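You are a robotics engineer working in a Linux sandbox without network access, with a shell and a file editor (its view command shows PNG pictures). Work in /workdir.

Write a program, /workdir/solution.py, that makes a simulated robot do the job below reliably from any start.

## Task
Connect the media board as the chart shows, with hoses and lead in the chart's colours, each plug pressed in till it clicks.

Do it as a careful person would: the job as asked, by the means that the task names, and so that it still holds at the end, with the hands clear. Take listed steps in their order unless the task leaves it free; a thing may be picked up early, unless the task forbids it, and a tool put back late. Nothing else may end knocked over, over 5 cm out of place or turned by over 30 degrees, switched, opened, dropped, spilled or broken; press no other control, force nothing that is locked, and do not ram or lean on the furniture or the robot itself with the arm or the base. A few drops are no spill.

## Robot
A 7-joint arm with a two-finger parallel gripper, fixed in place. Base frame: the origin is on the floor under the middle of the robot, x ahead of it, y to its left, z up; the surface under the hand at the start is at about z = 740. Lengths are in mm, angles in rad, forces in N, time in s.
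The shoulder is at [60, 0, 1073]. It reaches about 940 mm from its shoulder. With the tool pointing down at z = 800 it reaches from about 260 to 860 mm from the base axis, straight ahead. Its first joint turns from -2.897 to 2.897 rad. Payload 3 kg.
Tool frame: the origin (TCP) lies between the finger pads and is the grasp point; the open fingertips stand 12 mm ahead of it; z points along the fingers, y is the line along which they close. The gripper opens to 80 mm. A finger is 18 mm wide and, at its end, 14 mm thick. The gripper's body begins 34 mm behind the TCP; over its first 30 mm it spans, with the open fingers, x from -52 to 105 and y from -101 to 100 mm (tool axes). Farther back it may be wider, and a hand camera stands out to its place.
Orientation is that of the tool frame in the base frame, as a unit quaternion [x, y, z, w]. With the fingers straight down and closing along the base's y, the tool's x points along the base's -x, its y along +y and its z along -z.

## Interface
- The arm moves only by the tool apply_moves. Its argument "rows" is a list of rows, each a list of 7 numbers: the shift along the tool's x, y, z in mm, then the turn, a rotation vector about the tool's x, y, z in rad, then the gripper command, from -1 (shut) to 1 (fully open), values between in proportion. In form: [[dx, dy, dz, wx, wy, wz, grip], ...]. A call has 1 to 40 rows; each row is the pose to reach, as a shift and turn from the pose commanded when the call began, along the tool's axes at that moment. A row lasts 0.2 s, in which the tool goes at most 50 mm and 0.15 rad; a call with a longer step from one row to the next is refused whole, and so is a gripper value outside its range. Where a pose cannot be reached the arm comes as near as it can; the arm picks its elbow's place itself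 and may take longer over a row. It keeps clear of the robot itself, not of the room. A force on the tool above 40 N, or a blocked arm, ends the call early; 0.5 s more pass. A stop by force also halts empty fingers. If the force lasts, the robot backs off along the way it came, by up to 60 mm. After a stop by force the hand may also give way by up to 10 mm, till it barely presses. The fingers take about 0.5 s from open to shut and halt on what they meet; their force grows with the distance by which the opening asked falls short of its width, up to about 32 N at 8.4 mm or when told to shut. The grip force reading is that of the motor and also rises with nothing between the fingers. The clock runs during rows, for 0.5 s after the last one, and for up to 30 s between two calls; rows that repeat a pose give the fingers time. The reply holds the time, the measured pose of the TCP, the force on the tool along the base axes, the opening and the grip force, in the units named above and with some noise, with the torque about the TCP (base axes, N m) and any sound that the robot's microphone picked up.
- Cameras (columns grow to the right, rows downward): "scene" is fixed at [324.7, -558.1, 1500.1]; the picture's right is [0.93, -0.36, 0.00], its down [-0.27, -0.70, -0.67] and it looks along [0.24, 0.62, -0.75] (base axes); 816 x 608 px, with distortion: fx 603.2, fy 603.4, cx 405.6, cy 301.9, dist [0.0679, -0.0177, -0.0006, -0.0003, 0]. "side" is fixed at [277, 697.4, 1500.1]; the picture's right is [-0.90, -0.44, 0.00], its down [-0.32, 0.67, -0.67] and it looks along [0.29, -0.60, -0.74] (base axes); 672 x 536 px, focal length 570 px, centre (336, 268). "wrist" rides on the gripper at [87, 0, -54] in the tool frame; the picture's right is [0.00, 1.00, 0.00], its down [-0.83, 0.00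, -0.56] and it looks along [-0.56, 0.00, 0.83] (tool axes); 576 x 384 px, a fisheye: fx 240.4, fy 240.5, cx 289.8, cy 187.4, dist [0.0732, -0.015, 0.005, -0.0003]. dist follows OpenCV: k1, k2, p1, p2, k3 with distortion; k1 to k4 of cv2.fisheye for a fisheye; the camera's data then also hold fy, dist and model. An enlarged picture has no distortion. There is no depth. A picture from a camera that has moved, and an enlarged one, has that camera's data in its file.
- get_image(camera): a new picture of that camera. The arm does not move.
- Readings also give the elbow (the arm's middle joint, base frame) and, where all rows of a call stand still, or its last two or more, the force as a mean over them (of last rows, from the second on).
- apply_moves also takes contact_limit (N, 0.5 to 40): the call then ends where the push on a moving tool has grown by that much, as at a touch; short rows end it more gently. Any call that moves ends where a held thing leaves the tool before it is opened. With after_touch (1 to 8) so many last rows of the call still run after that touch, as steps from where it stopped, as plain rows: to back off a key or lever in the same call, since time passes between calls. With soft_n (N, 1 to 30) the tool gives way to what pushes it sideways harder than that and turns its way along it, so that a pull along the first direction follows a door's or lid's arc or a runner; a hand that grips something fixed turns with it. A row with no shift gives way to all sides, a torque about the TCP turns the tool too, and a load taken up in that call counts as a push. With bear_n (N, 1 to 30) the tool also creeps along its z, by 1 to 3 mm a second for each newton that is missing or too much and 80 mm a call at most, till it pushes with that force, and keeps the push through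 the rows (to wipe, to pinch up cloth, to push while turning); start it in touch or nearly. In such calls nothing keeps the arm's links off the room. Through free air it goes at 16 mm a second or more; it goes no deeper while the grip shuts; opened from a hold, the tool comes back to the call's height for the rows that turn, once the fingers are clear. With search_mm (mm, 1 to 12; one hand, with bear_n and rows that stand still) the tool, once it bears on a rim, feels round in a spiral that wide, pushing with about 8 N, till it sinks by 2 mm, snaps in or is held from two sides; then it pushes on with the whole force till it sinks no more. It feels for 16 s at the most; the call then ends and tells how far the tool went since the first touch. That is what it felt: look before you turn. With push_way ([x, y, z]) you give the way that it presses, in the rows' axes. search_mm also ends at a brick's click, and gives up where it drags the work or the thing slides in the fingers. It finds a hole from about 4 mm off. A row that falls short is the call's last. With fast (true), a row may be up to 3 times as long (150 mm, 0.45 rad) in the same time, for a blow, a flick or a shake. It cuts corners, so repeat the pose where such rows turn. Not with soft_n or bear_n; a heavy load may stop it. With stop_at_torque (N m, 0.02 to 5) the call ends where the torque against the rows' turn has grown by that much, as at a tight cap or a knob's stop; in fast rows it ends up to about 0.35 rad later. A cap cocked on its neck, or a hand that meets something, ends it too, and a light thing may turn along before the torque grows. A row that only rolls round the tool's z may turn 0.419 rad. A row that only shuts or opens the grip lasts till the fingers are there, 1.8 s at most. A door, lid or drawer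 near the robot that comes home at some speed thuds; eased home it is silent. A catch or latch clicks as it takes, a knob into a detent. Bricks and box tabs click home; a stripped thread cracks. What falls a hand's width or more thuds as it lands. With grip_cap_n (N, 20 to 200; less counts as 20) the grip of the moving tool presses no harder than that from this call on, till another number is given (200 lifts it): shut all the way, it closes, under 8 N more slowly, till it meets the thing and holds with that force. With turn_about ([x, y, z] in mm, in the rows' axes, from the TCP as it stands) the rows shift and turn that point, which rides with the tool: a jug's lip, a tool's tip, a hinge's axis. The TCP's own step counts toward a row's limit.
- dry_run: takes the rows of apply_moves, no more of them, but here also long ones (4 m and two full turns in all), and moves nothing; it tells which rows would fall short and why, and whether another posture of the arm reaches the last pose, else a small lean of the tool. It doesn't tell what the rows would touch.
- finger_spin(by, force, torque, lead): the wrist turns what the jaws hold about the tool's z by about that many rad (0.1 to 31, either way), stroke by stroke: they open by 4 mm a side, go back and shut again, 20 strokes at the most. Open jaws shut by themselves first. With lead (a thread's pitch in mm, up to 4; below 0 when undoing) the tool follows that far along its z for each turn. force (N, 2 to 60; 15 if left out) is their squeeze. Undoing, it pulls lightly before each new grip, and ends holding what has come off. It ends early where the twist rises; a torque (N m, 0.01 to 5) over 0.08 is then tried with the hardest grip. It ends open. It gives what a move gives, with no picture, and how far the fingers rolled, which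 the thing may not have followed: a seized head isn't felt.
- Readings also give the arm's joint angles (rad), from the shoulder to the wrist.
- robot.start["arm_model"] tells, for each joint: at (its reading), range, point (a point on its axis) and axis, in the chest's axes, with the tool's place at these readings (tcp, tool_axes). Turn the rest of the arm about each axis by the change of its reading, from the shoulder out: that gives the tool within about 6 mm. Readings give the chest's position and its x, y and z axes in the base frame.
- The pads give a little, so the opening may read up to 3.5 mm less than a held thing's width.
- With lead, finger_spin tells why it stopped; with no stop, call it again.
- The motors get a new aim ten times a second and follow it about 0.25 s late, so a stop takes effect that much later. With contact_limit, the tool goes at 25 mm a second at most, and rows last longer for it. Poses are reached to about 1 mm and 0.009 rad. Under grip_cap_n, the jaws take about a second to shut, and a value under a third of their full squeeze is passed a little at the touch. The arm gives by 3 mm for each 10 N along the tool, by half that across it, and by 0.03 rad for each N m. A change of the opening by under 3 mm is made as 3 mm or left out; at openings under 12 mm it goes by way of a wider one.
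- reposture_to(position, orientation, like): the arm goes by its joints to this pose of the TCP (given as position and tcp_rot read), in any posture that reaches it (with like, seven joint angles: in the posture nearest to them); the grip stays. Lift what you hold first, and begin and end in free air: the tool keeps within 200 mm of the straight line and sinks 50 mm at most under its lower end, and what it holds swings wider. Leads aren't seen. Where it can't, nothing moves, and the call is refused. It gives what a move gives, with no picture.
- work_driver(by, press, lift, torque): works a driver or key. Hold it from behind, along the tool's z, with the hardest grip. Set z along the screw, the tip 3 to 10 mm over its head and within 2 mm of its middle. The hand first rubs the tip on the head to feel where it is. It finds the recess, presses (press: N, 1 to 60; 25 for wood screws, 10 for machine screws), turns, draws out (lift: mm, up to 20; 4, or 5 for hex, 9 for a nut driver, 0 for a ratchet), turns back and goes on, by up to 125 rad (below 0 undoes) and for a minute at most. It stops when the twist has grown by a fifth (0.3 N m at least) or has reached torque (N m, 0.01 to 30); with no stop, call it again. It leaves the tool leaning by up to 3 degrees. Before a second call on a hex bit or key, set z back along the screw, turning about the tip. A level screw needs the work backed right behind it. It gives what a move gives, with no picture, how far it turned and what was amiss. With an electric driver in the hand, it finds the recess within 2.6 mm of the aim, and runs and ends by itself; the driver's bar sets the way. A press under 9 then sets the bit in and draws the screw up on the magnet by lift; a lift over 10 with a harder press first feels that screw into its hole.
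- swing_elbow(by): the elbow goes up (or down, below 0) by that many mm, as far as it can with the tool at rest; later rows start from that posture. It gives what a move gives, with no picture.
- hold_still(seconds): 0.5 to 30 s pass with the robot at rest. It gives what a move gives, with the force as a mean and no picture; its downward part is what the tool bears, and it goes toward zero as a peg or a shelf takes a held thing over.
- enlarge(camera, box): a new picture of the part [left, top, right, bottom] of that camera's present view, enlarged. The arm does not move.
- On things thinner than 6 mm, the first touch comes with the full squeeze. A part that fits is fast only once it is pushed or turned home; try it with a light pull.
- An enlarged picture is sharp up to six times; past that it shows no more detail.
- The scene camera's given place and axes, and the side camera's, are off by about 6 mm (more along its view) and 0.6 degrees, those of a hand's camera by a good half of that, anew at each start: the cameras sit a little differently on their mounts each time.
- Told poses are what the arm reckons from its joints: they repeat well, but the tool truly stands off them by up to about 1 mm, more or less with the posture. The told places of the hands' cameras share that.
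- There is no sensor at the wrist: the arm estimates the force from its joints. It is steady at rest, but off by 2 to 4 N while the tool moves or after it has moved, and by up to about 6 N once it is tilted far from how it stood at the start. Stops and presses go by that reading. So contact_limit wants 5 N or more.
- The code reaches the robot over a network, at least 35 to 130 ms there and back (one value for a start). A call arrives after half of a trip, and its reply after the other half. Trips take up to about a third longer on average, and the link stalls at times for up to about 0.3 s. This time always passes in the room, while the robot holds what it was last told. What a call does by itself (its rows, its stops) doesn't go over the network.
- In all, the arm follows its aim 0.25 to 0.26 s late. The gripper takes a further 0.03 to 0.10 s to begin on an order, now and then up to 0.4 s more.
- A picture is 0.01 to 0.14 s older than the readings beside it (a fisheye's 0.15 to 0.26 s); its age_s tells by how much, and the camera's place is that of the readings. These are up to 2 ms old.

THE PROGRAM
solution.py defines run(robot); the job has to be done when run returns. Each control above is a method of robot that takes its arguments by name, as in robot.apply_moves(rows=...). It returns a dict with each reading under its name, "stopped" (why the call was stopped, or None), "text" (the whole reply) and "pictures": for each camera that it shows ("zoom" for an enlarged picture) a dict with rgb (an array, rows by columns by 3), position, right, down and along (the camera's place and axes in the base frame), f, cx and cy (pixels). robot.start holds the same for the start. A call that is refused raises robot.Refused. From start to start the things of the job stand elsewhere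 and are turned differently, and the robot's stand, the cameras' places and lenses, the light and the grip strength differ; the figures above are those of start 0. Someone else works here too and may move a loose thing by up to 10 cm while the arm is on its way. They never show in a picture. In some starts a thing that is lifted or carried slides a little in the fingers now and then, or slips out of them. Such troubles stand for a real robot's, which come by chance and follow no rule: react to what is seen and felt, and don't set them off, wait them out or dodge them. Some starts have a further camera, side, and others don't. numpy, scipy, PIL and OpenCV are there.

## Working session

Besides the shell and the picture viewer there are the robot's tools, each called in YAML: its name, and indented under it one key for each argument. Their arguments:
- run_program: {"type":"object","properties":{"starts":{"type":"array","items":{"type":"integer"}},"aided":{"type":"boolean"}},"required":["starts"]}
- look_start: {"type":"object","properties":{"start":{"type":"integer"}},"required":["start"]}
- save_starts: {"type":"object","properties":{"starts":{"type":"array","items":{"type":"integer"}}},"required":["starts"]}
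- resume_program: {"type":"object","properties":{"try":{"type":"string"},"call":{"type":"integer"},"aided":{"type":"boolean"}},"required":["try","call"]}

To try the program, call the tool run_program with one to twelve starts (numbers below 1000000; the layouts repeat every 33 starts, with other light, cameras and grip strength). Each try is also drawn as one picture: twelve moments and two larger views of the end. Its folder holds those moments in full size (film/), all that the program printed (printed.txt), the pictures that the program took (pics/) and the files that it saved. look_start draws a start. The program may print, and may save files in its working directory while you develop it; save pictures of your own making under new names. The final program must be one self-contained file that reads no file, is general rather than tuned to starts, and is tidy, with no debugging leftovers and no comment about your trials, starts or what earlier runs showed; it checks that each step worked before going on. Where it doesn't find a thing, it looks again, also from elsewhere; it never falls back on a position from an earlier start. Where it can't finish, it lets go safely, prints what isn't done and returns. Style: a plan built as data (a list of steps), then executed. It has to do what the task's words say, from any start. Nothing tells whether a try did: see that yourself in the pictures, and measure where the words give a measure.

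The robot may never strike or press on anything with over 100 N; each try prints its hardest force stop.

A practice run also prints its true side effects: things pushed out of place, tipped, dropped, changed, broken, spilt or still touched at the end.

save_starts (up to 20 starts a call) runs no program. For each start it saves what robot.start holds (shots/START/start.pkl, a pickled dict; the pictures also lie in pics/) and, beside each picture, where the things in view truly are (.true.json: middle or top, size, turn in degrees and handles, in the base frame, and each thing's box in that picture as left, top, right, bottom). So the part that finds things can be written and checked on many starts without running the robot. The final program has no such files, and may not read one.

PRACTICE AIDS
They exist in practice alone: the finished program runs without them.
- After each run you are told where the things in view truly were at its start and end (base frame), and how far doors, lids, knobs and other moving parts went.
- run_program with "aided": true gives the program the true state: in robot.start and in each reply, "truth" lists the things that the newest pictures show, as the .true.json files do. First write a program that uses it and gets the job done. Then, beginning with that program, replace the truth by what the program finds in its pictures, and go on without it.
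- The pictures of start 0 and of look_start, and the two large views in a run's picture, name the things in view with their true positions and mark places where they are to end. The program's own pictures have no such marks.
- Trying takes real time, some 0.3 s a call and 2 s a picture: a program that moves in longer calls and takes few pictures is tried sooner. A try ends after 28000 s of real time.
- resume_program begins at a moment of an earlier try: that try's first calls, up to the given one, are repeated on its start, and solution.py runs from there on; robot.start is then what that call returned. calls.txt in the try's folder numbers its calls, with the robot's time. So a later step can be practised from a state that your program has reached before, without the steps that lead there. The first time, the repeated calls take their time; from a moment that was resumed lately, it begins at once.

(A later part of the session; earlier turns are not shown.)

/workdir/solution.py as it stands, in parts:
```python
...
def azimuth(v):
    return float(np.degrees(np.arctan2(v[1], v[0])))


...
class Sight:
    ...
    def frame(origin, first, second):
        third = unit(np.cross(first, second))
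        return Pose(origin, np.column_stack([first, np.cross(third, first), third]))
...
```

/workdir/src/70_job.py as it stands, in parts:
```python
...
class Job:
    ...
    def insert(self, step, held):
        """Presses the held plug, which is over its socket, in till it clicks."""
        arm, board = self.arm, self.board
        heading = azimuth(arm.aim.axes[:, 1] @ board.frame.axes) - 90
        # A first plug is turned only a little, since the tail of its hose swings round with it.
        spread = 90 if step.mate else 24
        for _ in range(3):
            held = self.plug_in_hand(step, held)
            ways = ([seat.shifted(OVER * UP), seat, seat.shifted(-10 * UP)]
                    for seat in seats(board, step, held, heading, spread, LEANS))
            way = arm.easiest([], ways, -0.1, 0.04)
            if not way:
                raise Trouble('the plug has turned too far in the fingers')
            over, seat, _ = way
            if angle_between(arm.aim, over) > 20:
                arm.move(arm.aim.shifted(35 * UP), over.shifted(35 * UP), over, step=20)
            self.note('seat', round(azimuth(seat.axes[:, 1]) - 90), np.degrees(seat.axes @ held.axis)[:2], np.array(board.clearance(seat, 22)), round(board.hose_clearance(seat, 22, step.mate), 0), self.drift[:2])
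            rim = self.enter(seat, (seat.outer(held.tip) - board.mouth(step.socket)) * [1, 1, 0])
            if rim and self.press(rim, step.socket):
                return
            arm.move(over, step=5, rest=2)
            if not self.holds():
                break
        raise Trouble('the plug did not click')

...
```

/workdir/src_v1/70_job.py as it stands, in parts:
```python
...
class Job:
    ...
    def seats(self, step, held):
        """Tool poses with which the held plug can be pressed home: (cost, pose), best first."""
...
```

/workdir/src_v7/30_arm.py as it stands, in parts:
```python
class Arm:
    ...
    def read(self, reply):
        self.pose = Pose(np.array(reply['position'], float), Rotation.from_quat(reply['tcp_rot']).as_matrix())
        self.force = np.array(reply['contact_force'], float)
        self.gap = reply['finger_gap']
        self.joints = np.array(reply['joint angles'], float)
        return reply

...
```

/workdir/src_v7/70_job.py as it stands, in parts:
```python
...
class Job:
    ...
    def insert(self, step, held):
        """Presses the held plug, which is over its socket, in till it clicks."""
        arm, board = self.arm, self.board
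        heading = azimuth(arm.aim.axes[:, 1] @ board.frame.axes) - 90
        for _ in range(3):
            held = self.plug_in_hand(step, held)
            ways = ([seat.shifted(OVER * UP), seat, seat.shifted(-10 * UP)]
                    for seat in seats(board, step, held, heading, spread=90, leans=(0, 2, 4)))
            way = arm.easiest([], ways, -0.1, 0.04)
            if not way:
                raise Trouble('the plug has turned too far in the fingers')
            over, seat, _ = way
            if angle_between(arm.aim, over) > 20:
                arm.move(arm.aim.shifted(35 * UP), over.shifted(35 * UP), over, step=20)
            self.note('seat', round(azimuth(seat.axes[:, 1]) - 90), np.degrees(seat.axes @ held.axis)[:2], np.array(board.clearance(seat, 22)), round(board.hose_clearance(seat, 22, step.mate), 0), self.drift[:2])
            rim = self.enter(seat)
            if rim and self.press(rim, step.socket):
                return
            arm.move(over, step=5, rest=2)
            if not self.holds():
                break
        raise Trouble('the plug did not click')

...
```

```bash
cd /workdir && cp -r src src_righting && cp src_v7/*.py src/ && python3 - <<'E'
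p='src/70_job.py'
s=open(p).read()
s=s.replace("""        heading = azimuth(arm.aim.axes[:, 1] @ board.frame.axes) - 90
        for _ in range(3):""","""        heading = azimuth(arm.aim.axes[:, 1] @ board.frame.axes) - 90
        # A first plug is turned only a little, since the tail of its hose swings round with it.
        spread = 90 if step.mate else 24
        for _ in range(3):""")
s=s.replace("seats(board, step, held, heading, spread=90, leans=(0, 2, 4))","seats(board, step, held, heading, spread, leans=(0, 2, 4))")
open(p,'w').write(s)
E
diff -r src src_v7; ./fin.sh; md5sum solution.py; awk 'length>120' solution.py | wc -l; grep -n "note" solution.py; cat src/00_head.py src/30_arm.py; cat endm.py; ls runs | tail -30
```

```text
diff -r src/70_job.py src_v7/70_job.py
335,336d334
<         # A first plug is turned only a little, since the tail of its hose swings round with it.
<         spread = 90 if step.mate else 24
340c338
<                     for seat in seats(board, step, held, heading, spread, leans=(0, 2, 4)))
---
>                     for seat in seats(board, step, held, heading, spread=90, leans=(0, 2, 4)))
833029c0110bbbafa872e4bd84d45600  solution.py
0
"""Connects the media board as its chart shows: six hoses and a lead, each plug pressed till it clicks.

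Lengths are in mm and forces in N; angles are in degrees, except joint angles and rows (rad).
"""
import itertools
import re
from contextlib import suppress
from dataclasses import dataclass, replace
from functools import partial

import cv2
import numpy as np
from scipy.optimize import least_squares
from scipy.spatial.transform import Rotation, Slerp

# The board in its own frame: the origin is on the bench under its middle, x points to the chart
# and y to the supply block.
SOCKETS = {
    'supply cold': (53, 178), 'supply warm': (12, 178), 'supply alarm': (-23, 178), 'supply gas': (-58, 178),
    'filter in': (53, 48), 'filter out': (53, -48),
    'switch sig': (0, 75), 'switch out': (0, 22), 'switch in': (0, -72),
    'valve in': (-53, 48), 'valve out': (-53, -48),
    'torch cold': (53, -178), 'torch gas': (0, -178), 'torch warm': (-53, -178),
}
COLOURS = ('blue', 'red', 'yellow', 'black')
PLATE_TOP, BLOCK_TOP, SOCKET_TOP = 12.0, 38.0, 52.0
# Outlines, as least and greatest x and least and greatest y.
PLATE = (-80, 80, -260, 260)
BLOCKS = {
    'supply': (-73, 73, 159, 250), 'torch': (-73, 73, -250, -159),
    'filter': (34, 72, -66, 66), 'switch': (-19, 19, -90, 90), 'valve': (-72, -34, -66, 66),
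}
BENCH = (-300, 90, -560, 414)
BENCH_HEIGHT = 740.0


class Trouble(Exception):
    """A step did not go as it should."""


class OutOfReach(Trouble):
    """The arm fell well short of a pose."""


class Arm:
    """Moves the tool through poses of the base frame and takes pictures with the wrist camera."""

    def __init__(self, robot):
        self.robot = robot
        self.linkage = Linkage(robot.start)
        self.read(robot.start)
        self.aim = self.pose
        self.grip = 1.0
        self.wrist = View(robot.start['pictures']['wrist'])
        self.eye = self.pose.inverse() @ self.wrist.told
        self.mount = Pose(np.zeros(3), np.eye(3))

    def read(self, reply):
        self.pose = Pose(np.array(reply['position'], float), Rotation.from_quat(reply['tcp_rot']).as_matrix())
        self.force = np.array(reply['contact_force'], float)
        self.gap = reply['finger_gap']
        self.joints = np.array(reply['joint angles'], float)
        return reply

    def rows(self, poses):
        """Poses of the base frame as rows, counted from the pose last aimed at."""
        steps = [self.aim.inverse() @ pose for pose in poses]
        return [[*step.at.tolist(), *rotvec(step.axes).tolist(), self.grip] for step in steps]

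    def move(self, *goals, gap=None, step=45.0, rest=0, pressing=False, **options):
        """Goes through the goals; raises Trouble if it is stopped or keeps falling short, unless it is pressing."""
        if gap is not None:
            self.grip = min(gap / 40 - 1, 1.0)
        poses = paced([self.aim, *goals], step, 0.135)
        poses += poses[-1:] * rest
        shortfalls = 0
        while True:
            count = 1
            while count < min(len(poses), 40) and angle_between(self.aim, poses[count]) < 160:
                count += 1
            reply = self.read(self.robot.apply_moves(rows=self.rows(poses[:count]), **options))
            short = re.search(r'out of reach.*?row (\d+)', reply['text'])
            self.aim = poses[count - 1] if pressing and not (short or reply['stopped']) else self.pose
            poses = poses[int(short[1]) if short else count:]
            if reply['stopped'] and not pressing:
                raise Trouble('the hand was stopped on its way')
            if pressing or not (poses or short):
                return reply
            if short:
                shortfalls += 1
                if shortfalls > 2 or len(poses) < 2 + rest:
                    raise OutOfReach('the arm could not reach')
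                poses = paced([self.aim, poses[1]], step, 0.135) + poses[2:]

    def reaches(self, *goals):
        """Whether the arm could go through the goals from where it is."""
        return 'every row is in reach' in self.robot.dry_run(rows=self.rows(goals))['text']

    def easiest(self, approach, ways, least, ample):
        """Picks one of the ways that may follow an approach, or None if none leaves the joints the least leeway.

        Earlier ways are preferred, and so is more leeway up to what is ample (rad).
        """
        joints = self.joints
        if approach:
            course = self.linkage.follow(joints, [self.aim, *approach])
            if self.linkage.leeway(course[len(course) // 4:]) < least:
                return None
            joints = course[-1]
        rated = []
        for rank, way in enumerate(ways):
            leeway = self.linkage.leeway(self.linkage.follow(joints, [[self.aim, *approach][-1], *way]))
            self.note('leeway', leeway)
            if leeway > least and self.reaches(*approach, *way):
                rated.append((min(leeway, ample) - 0.015 * rank, way))
                if leeway > ample:
                    break
        return max(rated, key=lambda entry: entry[0])[1] if rated else None

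    def twisted(self):
        """Whether the elbow or the wrist is far from where it belongs with the tool upright."""
        return abs(self.joints[2]) > 0.6 or abs(self.joints[4]) > 1.0

    def unwind(self, pose):
        """Goes by the joints to an upright pose in free air, with the elbow up and the wrist untwisted."""
        like = [np.radians(azimuth(pose.at)), 0.3, 0.0, 1.9, 0.0, 0.9, 0.0]
        self.read(self.robot.reposture_to(position=pose.at.tolist(), like=like,
                                          orientation=Rotation.from_matrix(pose.axes).as_quat().tolist()))
        self.aim = self.pose

    def overview(self):
        """A whole picture of the wrist camera."""
        return View(self.robot.get_image(camera='wrist')['pictures']['wrist'], self.mount)

    def look(self, target, radius):
        """An enlarged wrist picture of a ball around the target."""
        self.wrist.pose = self.pose @ self.eye @ self.mount
        middle = self.wrist.project(target)
        size = np.array(self.wrist.rgb.shape[1::-1])
        half = np.clip(self.wrist.lens['f'] * np.arctan2(radius, norm(target - self.wrist.pose.at)), 40, 150)
        middle = np.clip(middle, half, size - half)
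        box = [int(round(edge)) for edge in (*(middle - half), *(middle + half))]
        return View(self.robot.enlarge(camera='wrist', box=box)['pictures']['zoom'], self.mount)
import sys,glob,cv2,numpy as np
ims=[]
for d in sorted(glob.glob('runs/%s_*'%sys.argv[1])):
    P=sorted(glob.glob(d+'/pics/*.png'))
    pair=[cv2.resize(cv2.imread(P[k]),(320,320),interpolation=cv2.INTER_AREA) for k in (-2,-5)]
    im=np.hstack(pair); cv2.putText(im,d.split('start')[1],(4,16),0,.6,(0,255,0),2); ims.append(im)
while len(ims)%3: ims.append(ims[0]*0)
cv2.imwrite('tmp/a.png',np.vstack([np.hstack(ims[i:i+3]) for i in range(0,len(ims),3)]))
044_start117
044_start120
044_start127
044_start129
044_start99
045_start102116
045_start163452
045_start350494
045_start395752
045_start427256
045_start52543
045_start579789
045_start630517
045_start704193
045_start78647
045_start888403
046_start163452
047_start232509
047_start260600
047_start40879
047_start452525
047_start469254
047_start549044
047_start63050
047_start75898
047_start93284
047_start984049
048_start114
048_start232509
049_start114
```

```bash
cd /workdir && md5sum solution.py final_v7.py && diff solution.py final_v7.py; ls runs | tail -4; ls runs | sed 's/.*start//' | sort -n | uniq | tr '\n' ' '; echo; cat runs/048_start232509/printed.txt | grep -vE "^(leeway|carry|press|feel|bias)" | tail -30 | cut -c1-200
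```

```text
833029c0110bbbafa872e4bd84d45600  solution.py
e67f51aa36804e17252d84b629fc9e66  final_v7.py
1360,1361d1359
<         # A first plug is turned only a little, since the tail of its hose swings round with it.
<         spread = 90 if step.mate else 24
1365c1363
<                     for seat in seats(board, step, held, heading, spread, leans=(0, 2, 4)))
---
>                     for seat in seats(board, step, held, heading, spread=90, leans=(0, 2, 4)))
047_start984049
048_start114
048_start232509
049_start114
0 1 2 3 4 5 6 7 8 11 12 13 17 19 21 23 24 28 30 32 33 34 38 42 43 45 46 47 48 49 51 52 53 54 55 58 59 60 62 64 65 69 76 99 101 103 108 110 112 114 116 117 120 127 129 40879 52543 63050 75898 78647 93284 102116 163452 232509 260600 350494 395752 427256 452525 469254 549044 579789 630517 704193 888403 984049 
filter in: its plug had to be moved clear first.
filter in: its plug had to be moved clear first.
filter in: its plug had to be moved clear first.
```

```bash
cd /workdir && cp solution.py final_v8.py && cp -r src src_v8 && python3 - <<'E'
import random,os
used={int(d.split('start')[1]) for d in os.listdir('runs') if 'start' in d}
big=[u for u in used if u>1000]
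print(sorted(u%33 for u in big))
random.seed(2412)
L=list(range(33)); random.shuffle(L)
S=[l+33*random.randrange(100,30000) for l in L]
assert not set(S)&used
print(S[:11]);print(S[11:22]);print(S[22:])
E
```

```text
[1, 3, 5, 6, 7, 8, 10, 12, 14, 16, 19, 20, 22, 23, 24, 25, 26, 27, 29, 31, 32]
[56267, 396787, 557216, 155320, 324680, 444090, 537820, 144819, 63333, 150785, 27655]
[334517, 443305, 610956, 70690, 787471, 936312, 628107, 658334, 918480, 327208, 65272]
[884108, 747800, 174415, 869168, 336777, 635273, 764518, 643235, 872586, 265515, 627186]
```

run_program:
  starts: [232509,56267,396787,557216,155320,324680,444090,537820,144819,63333,150785,27655]
  aided: false

```text
start 232509: the program ran to its end; ended at 532 s after 379 calls; force stops 1, the hardest at 40 N; side effects: none; picture: runs/050_start232509/film.png
truly, at the start (base frame, mm): blue hose middle [499.0, -9.0, 744.0]; blue hose plug middle [497.0, 140.0, 747.0], turned 180.0 degrees; blue hose plug middle [500.0, -159.0, 747.0], turned 179.0 degrees; blue hose middle [624.0, 363.0, 744.0]; blue hose plug middle [644.0, 511.0, 747.0], turned 172.0 degrees; blue hose plug middle [605.0, 215.0, 747.0], turned 171.0 degrees; red hose middle [483.0, 365.0, 744.0]; red hose plug middle [480.0, 515.0, 747.0], turned -177.0 degrees; red hose plug middle [485.0, 216.0, 747.0], turned -178.0 degrees; red hose middle [593.0, -4.0, 744.0]; red hose plug middle [594.0, 146.0, 747.0], turned -178.0 degrees; red hose plug middle [592.0, -153.0, 747.0], turned -179.0 degrees; yellow hose middle [544.0, 364.0, 744.0]; yellow hose plug middle [548.0, 513.0, 747.0], turned 179.0 degrees; yellow hose plug middle [540.0, 214.0, 747.0], turned 178.0 degrees; yellow hose middle [543.0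, -31.0, 744.0]
truly, at the end (base frame, mm): blue hose middle [799.0, 81.0, 879.0]; blue hose plug middle [798.0, 142.0, 803.0], turned 77.0 degrees; blue hose plug middle [798.0, 12.0, 803.0], turned -118.0 degrees; blue hose middle [797.0, 306.0, 879.0]; blue hose plug middle [798.0, 238.0, 803.0], turned 53.0 degrees; blue hose plug middle [798.0, 368.0, 803.0], turned -144.0 degrees; red hose middle [751.0, 293.0, 875.0]; red hose plug middle [745.0, 212.0, 803.0], turned 67.0 degrees; red hose plug middle [757.0, 368.0, 803.0], turned -140.0 degrees; red hose middle [711.0, 74.0, 878.0]; red hose plug middle [692.0, 12.0, 803.0], turned 95.0 degrees; red hose plug middle [745.0, 118.0, 803.0], turned -138.0 degrees; yellow hose middle [691.0, 305.0, 879.0]; yellow hose plug middle [692.0, 238.0, 803.0], turned 45.0 degrees; yellow hose plug middle [687.0, 368.0, 803.0], turned -134.0 degrees; yellow hose middle [718.0, 76.0, 877.0]
All plugs have clicked and are home.

start 56267: the program ran to its end; ended at 616 s after 443 calls; force stops 0; side effects: none; picture: runs/050_start56267/film.png
truly, at the start (base frame, mm): blue hose middle [540.0, -29.0, 744.0]; blue hose plug middle [530.0, 120.0, 747.0], turned 179.0 degrees; blue hose plug middle [545.0, -179.0, 747.0], turned 172.0 degrees; blue hose middle [685.0, 326.0, 744.0]; blue hose plug middle [736.0, 466.0, 747.0], turned 154.0 degrees; blue hose plug middle [637.0, 184.0, 747.0], turned 155.0 degrees; red hose middle [539.0, 339.0, 744.0]; red hose plug middle [542.0, 489.0, 747.0], turned -179.0 degrees; red hose plug middle [536.0, 190.0, 747.0], turned -180.0 degrees; red hose middle [607.0, -40.0, 744.0]; red hose plug middle [648.0, 104.0, 747.0], turned 164.0 degrees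; red hose plug middle [564.0, -183.0, 747.0], turned 163.0 degrees; yellow hose middle [594.0, 345.0, 744.0]; yellow hose plug middle [600.0, 494.0, 747.0], turned 178.0 degrees; yellow hose plug middle [588.0, 196.0, 747.0], turned 178.0 degrees; yellow hose middle [677.0, -141.0, 745.0]
truly, at the end (base frame, mm): blue hose middle [850.0, 31.0, 879.0]; blue hose plug middle [849.0, -38.0, 803.0], turned 62.0 degrees; blue hose plug middle [848.0, 92.0, 803.0], turned -104.0 degrees; blue hose middle [848.0, 256.0, 879.0]; blue hose plug middle [848.0, 188.0, 803.0], turned 53.0 degrees; blue hose plug middle [848.0, 318.0, 803.0], turned -150.0 degrees; red hose middle [802.0, 243.0, 875.0]; red hose plug middle [795.0, 162.0, 803.0], turned 67.0 degrees; red hose plug middle [807.0, 318.0, 803.0], turned -140.0 degrees; red hose middle [761.0, 25.0, 878.0]; red hose plug middle [742.0, -38.0, 803.0], turned 104.0 degrees; red hose plug middle [795.0, 68.0, 803.0], turned -139.0 degrees; yellow hose middle [742.0, 255.0, 879.0]; yellow hose plug middle [742.0, 188.0, 803.0], turned 46.0 degrees; yellow hose plug middle [737.0, 318.0, 803.0], turned -133.0 degrees; yellow hose middle [769.0, 27.0, 877.0]
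filter in: its plug had to be moved clear first.
switch sig: its plug had to be moved clear first.
All plugs have clicked and are home.

start 396787: the program ran to its end; ended at 529 s after 368 calls; force stops 1, the hardest at 40 N; side effects: none; picture: runs/050_start396787/film.png
truly, at the start (base frame, mm): blue hose middle [625.0, -192.0, 744.0]; blue hose plug middle [612.0, -43.0, 747.0], turned -176.0 degrees; blue hose plug middle [643.0, -340.0, 747.0], turned -172.0 degrees; blue hose middle [676.0, 306.0, 744.0]; blue hose plug middle [703.0, 453.0, 747.0], turned 169.0 degrees; blue hose plug middle [650.0, 159.0, 747.0], turned 168.0 degrees; red hose middle [544.0, 270.0, 744.0]; red hose plug middle [544.0, 420.0, 747.0], turned -178.0 degrees; red hose plug middle [543.0, 121.0, 747.0], turned -179.0 degrees; red hose middle [655.0, -90.0, 746.0]; red hose plug middle [627.0, 56.0, 747.0], turned -173.0 degrees; red hose plug middle [703.0, -231.0, 748.0], turned 20.0 degrees; yellow hose middle [610.0, 273.0, 744.0]; yellow hose plug middle [608.0, 423.0, 747.0], turned -178.0 degrees; yellow hose plug middle [613.0, 124.0, 747.0], turned -179.0 degrees; yellow hose middle [575.0, -112.0, 744.0]
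truly, at the end (base frame, mm): blue hose middle [851.0, -19.0, 879.0]; blue hose plug middle [848.0, 42.0, 803.0], turned 75.0 degrees; blue hose plug middle [848.0, -88.0, 803.0], turned -117.0 degrees; blue hose middle [848.0, 207.0, 879.0]; blue hose plug middle [848.0, 138.0, 803.0], turned 53.0 degrees; blue hose plug middle [848.0, 269.0, 803.0], turned -150.0 degrees; red hose middle [802.0, 193.0, 875.0]; red hose plug middle [795.0, 112.0, 803.0], turned 67.0 degrees; red hose plug middle [807.0, 268.0, 803.0], turned -137.0 degrees; red hose middle [761.0, -26.0, 879.0]; red hose plug middle [742.0, -88.0, 803.0], turned 41.0 degrees; red hose plug middle [795.0, 18.0, 803.0], turned -93.0 degrees; yellow hose middle [741.0, 205.0, 879.0]; yellow hose plug middle [742.0, 138.0, 803.0], turned 45.0 degrees; yellow hose plug middle [737.0, 268.0, 802.0], turned -135.0 degrees; yellow hose middle [770.0, -21.0, 877.0]
All plugs have clicked and are home.

start 557216: the program ran to its end; ended at 582 s after 393 calls; force stops 0; side effects: none; picture: runs/050_start557216/film.png
truly, at the start (base frame, mm): blue hose middle [537.0, -25.0, 744.0]; blue hose plug middle [530.0, 124.0, 747.0], turned -178.0 degrees; blue hose plug middle [543.0, -175.0, 747.0], turned -179.0 degrees; blue hose middle [645.0, 352.0, 744.0]; blue hose plug middle [642.0, 502.0, 747.0], turned -180.0 degrees; blue hose plug middle [648.0, 203.0, 747.0], turned 179.0 degrees; red hose middle [544.0, 347.0, 744.0]; red hose plug middle [540.0, 496.0, 747.0], turned -176.0 degrees; red hose plug middle [548.0, 197.0, 747.0], turned -177.0 degrees; red hose middle [636.0, -56.0, 744.0]; red hose plug middle [626.0, 93.0, 747.0], turned -174.0 degrees; red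 hose plug middle [646.0, -205.0, 747.0], turned -175.0 degrees; yellow hose middle [581.0, 370.0, 744.0]; yellow hose plug middle [577.0, 520.0, 747.0], turned -178.0 degrees; yellow hose plug middle [585.0, 221.0, 747.0], turned -178.0 degrees; yellow hose middle [578.0, -11.0, 744.0]
truly, at the end (base frame, mm): blue hose middle [849.0, 80.0, 879.0]; blue hose plug middle [848.0, 142.0, 803.0], turned 75.0 degrees; blue hose plug middle [848.0, 12.0, 803.0], turned -114.0 degrees; blue hose middle [849.0, 306.0, 879.0]; blue hose plug middle [848.0, 238.0, 803.0], turned 50.0 degrees; blue hose plug middle [848.0, 368.0, 803.0], turned -148.0 degrees; red hose middle [802.0, 293.0, 875.0]; red hose plug middle [795.0, 212.0, 803.0], turned 66.0 degrees; red hose plug middle [807.0, 368.0, 803.0], turned -138.0 degrees; red hose middle [761.0, 73.0, 879.0]; red hose plug middle [742.0, 12.0, 803.0], turned 127.0 degrees; red hose plug middle [795.0, 118.0, 803.0], turned -137.0 degrees; yellow hose middle [743.0, 305.0, 879.0]; yellow hose plug middle [742.0, 238.0, 803.0], turned 45.0 degrees; yellow hose plug middle [737.0, 368.0, 803.0], turned -134.0 degrees; yellow hose middle [768.0, 77.0, 877.0]
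switch sig: its plug had to be moved clear first.
All plugs have clicked and are home.

start 155320: the program ran to its end; ended at 1484 s after 1193 calls; force stops 1, the hardest at 40 N; side effects: mb blue1 a on the floor; mb blue1 b on the floor; mb red2 a on the floor; mb red2 b on the floor; picture: runs/050_start155320/film.png
truly, at the start (base frame, mm): blue hose middle [506.0, -111.0, 744.0]; blue hose plug middle [509.0, 38.0, 747.0], turned 178.0 degrees; blue hose plug middle [502.0, -261.0, 747.0], turned 177.0 degrees; blue hose middle [652.0, 279.0, 744.0]; blue hose plug middle [668.0, 428.0, 747.0], turned 173.0 degrees; blue hose plug middle [635.0, 131.0, 747.0], turned 172.0 degrees; red hose middle [489.0, 295.0, 744.0]; red hose plug middle [478.0, 444.0, 747.0], turned -174.0 degrees; red hose plug middle [499.0, 146.0, 747.0], turned -175.0 degrees; red hose middle [612.0, -176.0, 744.0]; red hose plug middle [601.0, -27.0, 747.0], turned -174.0 degrees; red hose plug middle [623.0, -325.0, 747.0], turned -175.0 degrees; yellow hose middle [566.0, 206.0, 744.0]; yellow hose plug middle [555.0, 356.0, 747.0], turned -175.0 degrees; yellow hose plug middle [577.0, 57.0, 747.0], turned -176.0 degrees; yellow hose middle [571.0, -169.0, 744.0]
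truly, at the end (base frame, mm): blue hose middle [801.0, 207.0, 879.0]; blue hose plug middle [798.0, 138.0, 803.0], turned 58.0 degrees; blue hose plug middle [798.0, 268.0, 803.0], turned -151.0 degrees; blue hose middle [387.0, 248.0, 7.0]; blue hose plug middle [511.0, 167.0, 9.0], turned -135.0 degrees; blue hose plug middle [251.0, 291.0, 8.0], turned 95.0 degrees; red hose middle [314.0, 376.0, 5.0]; red hose plug middle [373.0, 513.0, 7.0], turned 155.0 degrees; red hose plug middle [268.0, 234.0, 7.0], turned -16.0 degrees; red hose middle [751.0, 193.0, 874.0]; red hose plug middle [757.0, 268.0, 803.0], turned 43.0 degrees; red hose plug middle [745.0, 112.0, 803.0], turned -111.0 degrees; yellow hose middle [691.0, 205.0, 879.0]; yellow hose plug middle [692.0, 138.0, 803.0], turned 45.0 degrees; yellow hose plug middle [687.0, 268.0, 803.0], turned -135.0 degrees; yellow hose middle [720.0, -20.0, 877.0]
filter in: its plug had to be moved clear first.
filter in: the plug has turned too far in the fingers.
filter in: the plug has turned too far in the fingers.
torch cold: its plug was not found.
torch cold: its plug was not found.
torch cold: its plug was not found.
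torch cold: its plug was not found.
torch cold: its plug was not found.
switch in: its plug was not found.
switch in: its plug was not found.
switch in: its plug was not found.
switch in: its plug was not found.
switch in: its plug was not found.
torch cold: its plug was not found.
torch cold: its plug was not found.
torch cold: its plug was not found.
torch cold: its plug was not found.
torch cold: its plug was not found.
switch in: its plug was not found.
switch in: its plug was not found.
switch in: its plug was not found.
switch in: its plug was not found.
switch in: its plug was not found.
torch cold: its plug was not found.
torch cold: its plug was not found.
torch cold: its plug was not found.
torch cold: its plug was not found.
torch cold: its plug was not found.
switch in: its plug was not found.
switch in: its plug was not found.
switch in: its plug was not found.
switch in: its plug was not found.
switch in: its plug was not found.
Not connected: filter out, switch in, torch cold, torch warm.

start 324680: the program ran to its end; ended at 518 s after 356 calls; force stops 0; side effects: none; picture: runs/050_start324680/film.png
truly, at the start (base frame, mm): blue hose middle [495.0, -108.0, 744.0]; blue hose plug middle [497.0, 42.0, 747.0], turned 178.0 degrees; blue hose plug middle [492.0, -257.0, 747.0], turned 177.0 degrees; blue hose middle [590.0, 283.0, 744.0]; blue hose plug middle [602.0, 432.0, 747.0], turned 174.0 degrees; blue hose plug middle [578.0, 134.0, 747.0], turned 174.0 degrees; red hose middle [485.0, 274.0, 744.0]; red hose plug middle [488.0, 423.0, 747.0], turned -179.0 degrees; red hose plug middle [481.0, 124.0, 747.0], turned 180.0 degrees; red hose middle [587.0, -109.0, 744.0]; red hose plug middle [593.0, 41.0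, 747.0], turned -180.0 degrees; red hose plug middle [581.0, -258.0, 747.0], turned 179.0 degrees; yellow hose middle [548.0, 315.0, 744.0]; yellow hose plug middle [558.0, 464.0, 747.0], turned 177.0 degrees; yellow hose plug middle [538.0, 166.0, 747.0], turned 176.0 degrees; yellow hose middle [530.0, -138.0, 744.0]
truly, at the end (base frame, mm): blue hose middle [799.0, -19.0, 879.0]; blue hose plug middle [798.0, 42.0, 803.0], turned 77.0 degrees; blue hose plug middle [798.0, -88.0, 803.0], turned -118.0 degrees; blue hose middle [800.0, 207.0, 879.0]; blue hose plug middle [798.0, 138.0, 803.0], turned 54.0 degrees; blue hose plug middle [798.0, 268.0, 803.0], turned -154.0 degrees; red hose middle [752.0, 193.0, 875.0]; red hose plug middle [745.0, 112.0, 803.0], turned 67.0 degrees; red hose plug middle [757.0, 268.0, 803.0], turned -141.0 degrees; red hose middle [712.0, -27.0, 879.0]; red hose plug middle [692.0, -88.0, 803.0], turned 117.0 degrees; red hose plug middle [745.0, 18.0, 803.0], turned -139.0 degrees; yellow hose middle [692.0, 205.0, 879.0]; yellow hose plug middle [692.0, 138.0, 803.0], turned 45.0 degrees; yellow hose plug middle [687.0, 268.0, 803.0], turned -135.0 degrees; yellow hose middle [719.0, -22.0, 877.0]
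All plugs have clicked and are home.

start 444090: the program ran to its end; ended at 597 s after 404 calls; force stops 1, the hardest at 40 N; side effects: none; picture: runs/050_start444090/film.png
truly, at the start (base frame, mm): blue hose middle [546.0, -38.0, 744.0]; blue hose plug middle [550.0, 112.0, 747.0], turned 177.0 degrees; blue hose plug middle [542.0, -187.0, 747.0], turned 177.0 degrees; blue hose middle [687.0, 347.0, 746.0]; blue hose plug middle [740.0, 486.0, 747.0], turned 135.0 degrees; blue hose plug middle [631.0, 208.0, 748.0], turned -113.0 degrees; red hose middle [526.0, 324.0, 744.0]; red hose plug middle [524.0, 474.0, 747.0], turned -177.0 degrees; red hose plug middle [528.0, 175.0, 747.0], turned -178.0 degrees; red hose middle [638.0, -87.0, 744.0]; red hose plug middle [631.0, 62.0, 747.0], turned -175.0 degrees; red hose plug middle [645.0, -236.0, 747.0], turned -176.0 degrees; yellow hose middle [639.0, 298.0, 744.0]; yellow hose plug middle [606.0, 444.0, 747.0], turned -171.0 degrees; yellow hose plug middle [674.0, 153.0, 747.0], turned -174.0 degrees; yellow hose middle [602.0, -10.0, 744.0]
truly, at the end (base frame, mm): blue hose middle [849.0, 31.0, 879.0]; blue hose plug middle [848.0, 92.0, 803.0], turned 77.0 degrees; blue hose plug middle [848.0, -38.0, 803.0], turned -116.0 degrees; blue hose middle [848.0, 256.0, 879.0]; blue hose plug middle [848.0, 318.0, 803.0], turned 32.0 degrees; blue hose plug middle [848.0, 188.0, 803.0], turned -128.0 degrees; red hose middle [802.0, 243.0, 875.0]; red hose plug middle [795.0, 162.0, 803.0], turned 66.0 degrees; red hose plug middle [807.0, 318.0, 803.0], turned -138.0 degrees; red hose middle [761.0, 24.0, 878.0]; red hose plug middle [742.0, -38.0, 803.0], turned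 126.0 degrees; red hose plug middle [795.0, 68.0, 803.0], turned -137.0 degrees; yellow hose middle [741.0, 255.0, 879.0]; yellow hose plug middle [742.0, 188.0, 803.0], turned 45.0 degrees; yellow hose plug middle [737.0, 318.0, 803.0], turned -133.0 degrees; yellow hose middle [768.0, 27.0, 877.0]
filter in: its plug had to be moved clear first.
All plugs have clicked and are home.

start 537820: the program ran to its end; ended at 544 s after 370 calls; force stops 0; side effects: none; picture: runs/050_start537820/film.png
truly, at the start (base frame, mm): blue hose middle [389.0, -99.0, 744.0]; blue hose plug middle [380.0, 50.0, 747.0], turned -177.0 degrees; blue hose plug middle [398.0, -248.0, 747.0], turned -178.0 degrees; blue hose middle [539.0, 360.0, 744.0]; blue hose plug middle [591.0, 500.0, 747.0], turned 159.0 degrees; blue hose plug middle [488.0, 220.0, 747.0], turned 158.0 degrees; red hose middle [395.0, 354.0, 744.0]; red hose plug middle [391.0, 503.0, 747.0], turned -177.0 degrees; red hose plug middle [398.0, 204.0, 747.0], turned -178.0 degrees; red hose middle [489.0, -30.0, 744.0]; red hose plug middle [496.0, 119.0, 747.0], turned 179.0 degrees; red hose plug middle [482.0, -180.0, 747.0], turned 178.0 degrees; yellow hose middle [447.0, 360.0, 744.0]; yellow hose plug middle [447.0, 509.0, 747.0], turned -179.0 degrees; yellow hose plug middle [448.0, 210.0, 747.0], turned -180.0 degrees; yellow hose middle [425.0, -72.0, 744.0]
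truly, at the end (base frame, mm): blue hose middle [698.0, 30.0, 879.0]; blue hose plug middle [698.0, 92.0, 803.0], turned 77.0 degrees; blue hose plug middle [698.0, -38.0, 803.0], turned -118.0 degrees; blue hose middle [698.0, 257.0, 879.0]; blue hose plug middle [698.0, 188.0, 803.0], turned 54.0 degrees; blue hose plug middle [698.0, 318.0, 802.0], turned -153.0 degrees; red hose middle [651.0, 243.0, 875.0]; red hose plug middle [645.0, 162.0, 803.0], turned 66.0 degrees; red hose plug middle [657.0, 318.0, 803.0], turned -141.0 degrees; red hose middle [612.0, 22.0, 879.0]; red hose plug middle [592.0, -38.0, 803.0], turned 108.0 degrees; red hose plug middle [645.0, 68.0, 803.0], turned -135.0 degrees; yellow hose middle [589.0, 254.0, 880.0]; yellow hose plug middle [592.0, 188.0, 803.0], turned 57.0 degrees; yellow hose plug middle [587.0, 318.0, 803.0], turned -133.0 degrees; yellow hose middle [619.0, 29.0, 877.0]
All plugs have clicked and are home.

start 144819: the program ran to its end; ended at 666 s after 468 calls; force stops 0; side effects: none; picture: runs/050_start144819/film.png
truly, at the start (base frame, mm): blue hose middle [562.0, -143.0, 744.0]; blue hose plug middle [565.0, 7.0, 747.0], turned 178.0 degrees; blue hose plug middle [558.0, -292.0, 747.0], turned 177.0 degrees; blue hose middle [660.0, 343.0, 744.0]; blue hose plug middle [648.0, 492.0, 747.0], turned -176.0 degrees; blue hose plug middle [672.0, 194.0, 747.0], turned -177.0 degrees; red hose middle [560.0, 309.0, 744.0]; red hose plug middle [559.0, 459.0, 747.0], turned -178.0 degrees; red hose plug middle [560.0, 160.0, 747.0], turned -179.0 degrees; red hose middle [640.0, -76.0, 744.0]; red hose plug middle [643.0, 73.0, 747.0], turned -179.0 degrees; red hose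 plug middle [637.0, -226.0, 747.0], turned -180.0 degrees; yellow hose middle [611.0, 304.0, 744.0]; yellow hose plug middle [595.0, 453.0, 747.0], turned -173.0 degrees; yellow hose plug middle [626.0, 156.0, 747.0], turned -174.0 degrees; yellow hose middle [609.0, -83.0, 744.0]
truly, at the end (base frame, mm): blue hose middle [849.0, 31.0, 879.0]; blue hose plug middle [848.0, 92.0, 803.0], turned 76.0 degrees; blue hose plug middle [848.0, -38.0, 803.0], turned -117.0 degrees; blue hose middle [850.0, 257.0, 879.0]; blue hose plug middle [848.0, 188.0, 803.0], turned 53.0 degrees; blue hose plug middle [848.0, 318.0, 803.0], turned -161.0 degrees; red hose middle [802.0, 243.0, 875.0]; red hose plug middle [795.0, 162.0, 803.0], turned 67.0 degrees; red hose plug middle [807.0, 318.0, 803.0], turned -137.0 degrees; red hose middle [763.0, 23.0, 880.0]; red hose plug middle [795.0, 68.0, 803.0], turned 43.0 degrees; red hose plug middle [742.0, -38.0, 803.0], turned -54.0 degrees; yellow hose middle [742.0, 255.0, 879.0]; yellow hose plug middle [742.0, 188.0, 803.0], turned 45.0 degrees; yellow hose plug middle [737.0, 318.0, 803.0], turned -137.0 degrees; yellow hose middle [770.0, 29.0, 877.0]
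switch in: the hand met something beside the plug.
switch in: the hand met something beside the plug.
switch in: the hand met something beside the plug.
switch in: its plug had to be moved clear first.
All plugs have clicked and are home.

start 63333: the program ran to its end; ended at 567 s after 367 calls; force stops 1, the hardest at 40 N; side effects: none; picture: runs/050_start63333/film.png
truly, at the start (base frame, mm): blue hose middle [441.0, -24.0, 744.0]; blue hose plug middle [430.0, 125.0, 747.0], turned -177.0 degrees; blue hose plug middle [451.0, -173.0, 747.0], turned -178.0 degrees; blue hose middle [525.0, 321.0, 744.0]; blue hose plug middle [527.0, 471.0, 747.0], turned 179.0 degrees; blue hose plug middle [524.0, 172.0, 747.0], turned 178.0 degrees; red hose middle [430.0, 339.0, 744.0]; red hose plug middle [421.0, 488.0, 747.0], turned -175.0 degrees; red hose plug middle [438.0, 190.0, 747.0], turned -176.0 degrees; red hose middle [525.0, -47.0, 744.0]; red hose plug middle [526.0, 103.0, 747.0], turned -178.0 degrees; red hose plug middle [525.0, -196.0, 747.0], turned -179.0 degrees; yellow hose middle [470.0, 320.0, 744.0]; yellow hose plug middle [462.0, 469.0, 747.0], turned -176.0 degrees; yellow hose plug middle [478.0, 170.0, 747.0], turned -177.0 degrees; yellow hose middle [477.0, -44.0, 744.0]
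truly, at the end (base frame, mm): blue hose middle [749.0, 31.0, 879.0]; blue hose plug middle [748.0, 92.0, 803.0], turned 73.0 degrees; blue hose plug middle [748.0, -38.0, 803.0], turned -117.0 degrees; blue hose middle [749.0, 257.0, 879.0]; blue hose plug middle [748.0, 188.0, 803.0], turned 54.0 degrees; blue hose plug middle [748.0, 318.0, 803.0], turned -151.0 degrees; red hose middle [702.0, 243.0, 875.0]; red hose plug middle [695.0, 162.0, 803.0], turned 67.0 degrees; red hose plug middle [707.0, 318.0, 803.0], turned -141.0 degrees; red hose middle [661.0, 25.0, 879.0]; red hose plug middle [695.0, 68.0, 803.0], turned 42.0 degrees; red hose plug middle [642.0, -38.0, 803.0], turned -89.0 degrees; yellow hose middle [641.0, 255.0, 879.0]; yellow hose plug middle [642.0, 188.0, 803.0], turned 45.0 degrees; yellow hose plug middle [637.0, 318.0, 803.0], turned -134.0 degrees; yellow hose middle [669.0, 29.0, 877.0]
All plugs have clicked and are home.

start 150785: the program ran to its end; ended at 610 s after 408 calls; force stops 0; side effects: none; picture: runs/050_start150785/film.png
truly, at the start (base frame, mm): blue hose middle [496.0, -49.0, 744.0]; blue hose plug middle [505.0, 100.0, 747.0], turned 176.0 degrees; blue hose plug middle [487.0, -198.0, 747.0], turned 175.0 degrees; blue hose middle [624.0, 393.0, 744.0]; blue hose plug middle [623.0, 542.0, 747.0], turned 180.0 degrees; blue hose plug middle [626.0, 243.0, 747.0], turned 179.0 degrees; red hose middle [481.0, 399.0, 744.0]; red hose plug middle [487.0, 549.0, 747.0], turned 180.0 degrees; red hose plug middle [474.0, 250.0, 747.0], turned 179.0 degrees; red hose middle [589.0, 14.0, 744.0]; red hose plug middle [595.0, 163.0, 747.0], turned 171.0 degrees; red hose plug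 middle [584.0, -136.0, 747.0], turned 173.0 degrees; yellow hose middle [537.0, 356.0, 744.0]; yellow hose plug middle [522.0, 505.0, 747.0], turned -174.0 degrees; yellow hose plug middle [551.0, 208.0, 747.0], turned -174.0 degrees; yellow hose middle [605.0, -101.0, 744.0]
truly, at the end (base frame, mm): blue hose middle [799.0, 81.0, 879.0]; blue hose plug middle [798.0, 142.0, 803.0], turned 75.0 degrees; blue hose plug middle [798.0, 12.0, 803.0], turned -117.0 degrees; blue hose middle [800.0, 307.0, 879.0]; blue hose plug middle [798.0, 238.0, 803.0], turned 53.0 degrees; blue hose plug middle [798.0, 368.0, 803.0], turned -150.0 degrees; red hose middle [752.0, 293.0, 875.0]; red hose plug middle [745.0, 212.0, 803.0], turned 69.0 degrees; red hose plug middle [757.0, 368.0, 803.0], turned -144.0 degrees; red hose middle [711.0, 74.0, 879.0]; red hose plug middle [745.0, 118.0, 803.0], turned 39.0 degrees; red hose plug middle [692.0, 12.0, 803.0], turned -89.0 degrees; yellow hose middle [692.0, 305.0, 879.0]; yellow hose plug middle [692.0, 238.0, 803.0], turned 46.0 degrees; yellow hose plug middle [687.0, 368.0, 803.0], turned -136.0 degrees; yellow hose middle [719.0, 79.0, 877.0]
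supply alarm: its plug had to be moved clear first.
All plugs have clicked and are home.

start 27655: the program ran to its end; ended at 561 s after 365 calls; force stops 0; side effects: none; picture: runs/050_start27655/film.png
truly, at the start (base frame, mm): blue hose middle [440.0, -113.0, 744.0]; blue hose plug middle [426.0, 36.0, 747.0], turned -176.0 degrees; blue hose plug middle [454.0, -262.0, 747.0], turned -177.0 degrees; blue hose middle [550.0, 349.0, 744.0]; blue hose plug middle [557.0, 498.0, 747.0], turned 177.0 degrees; blue hose plug middle [544.0, 199.0, 747.0], turned 176.0 degrees; red hose middle [451.0, 339.0, 744.0]; red hose plug middle [443.0, 489.0, 747.0], turned -175.0 degrees; red hose plug middle [459.0, 190.0, 747.0], turned -176.0 degrees; red hose middle [529.0, -57.0, 745.0]; red hose plug middle [536.0, 93.0, 747.0], turned 171.0 degrees; red hose plug middle [518.0, -206.0, 748.0], turned -96.0 degrees; yellow hose middle [501.0, 327.0, 744.0]; yellow hose plug middle [496.0, 476.0, 747.0], turned -178.0 degrees; yellow hose plug middle [506.0, 177.0, 747.0], turned -178.0 degrees; yellow hose middle [515.0, -141.0, 744.0]
truly, at the end (base frame, mm): blue hose middle [749.0, 30.0, 879.0]; blue hose plug middle [748.0, 92.0, 803.0], turned 76.0 degrees; blue hose plug middle [748.0, -38.0, 803.0], turned -118.0 degrees; blue hose middle [748.0, 256.0, 879.0]; blue hose plug middle [748.0, 188.0, 803.0], turned 53.0 degrees; blue hose plug middle [748.0, 318.0, 803.0], turned -149.0 degrees; red hose middle [701.0, 242.0, 875.0]; red hose plug middle [695.0, 162.0, 803.0], turned 67.0 degrees; red hose plug middle [707.0, 318.0, 803.0], turned -140.0 degrees; red hose middle [661.0, 22.0, 879.0]; red hose plug middle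 [695.0, 68.0, 803.0], turned 43.0 degrees; red hose plug middle [642.0, -38.0, 803.0], turned -48.0 degrees; yellow hose middle [642.0, 254.0, 880.0]; yellow hose plug middle [642.0, 188.0, 803.0], turned 45.0 degrees; yellow hose plug middle [637.0, 318.0, 803.0], turned -133.0 degrees; yellow hose middle [669.0, 28.0, 877.0]
All plugs have clicked and are home.
```

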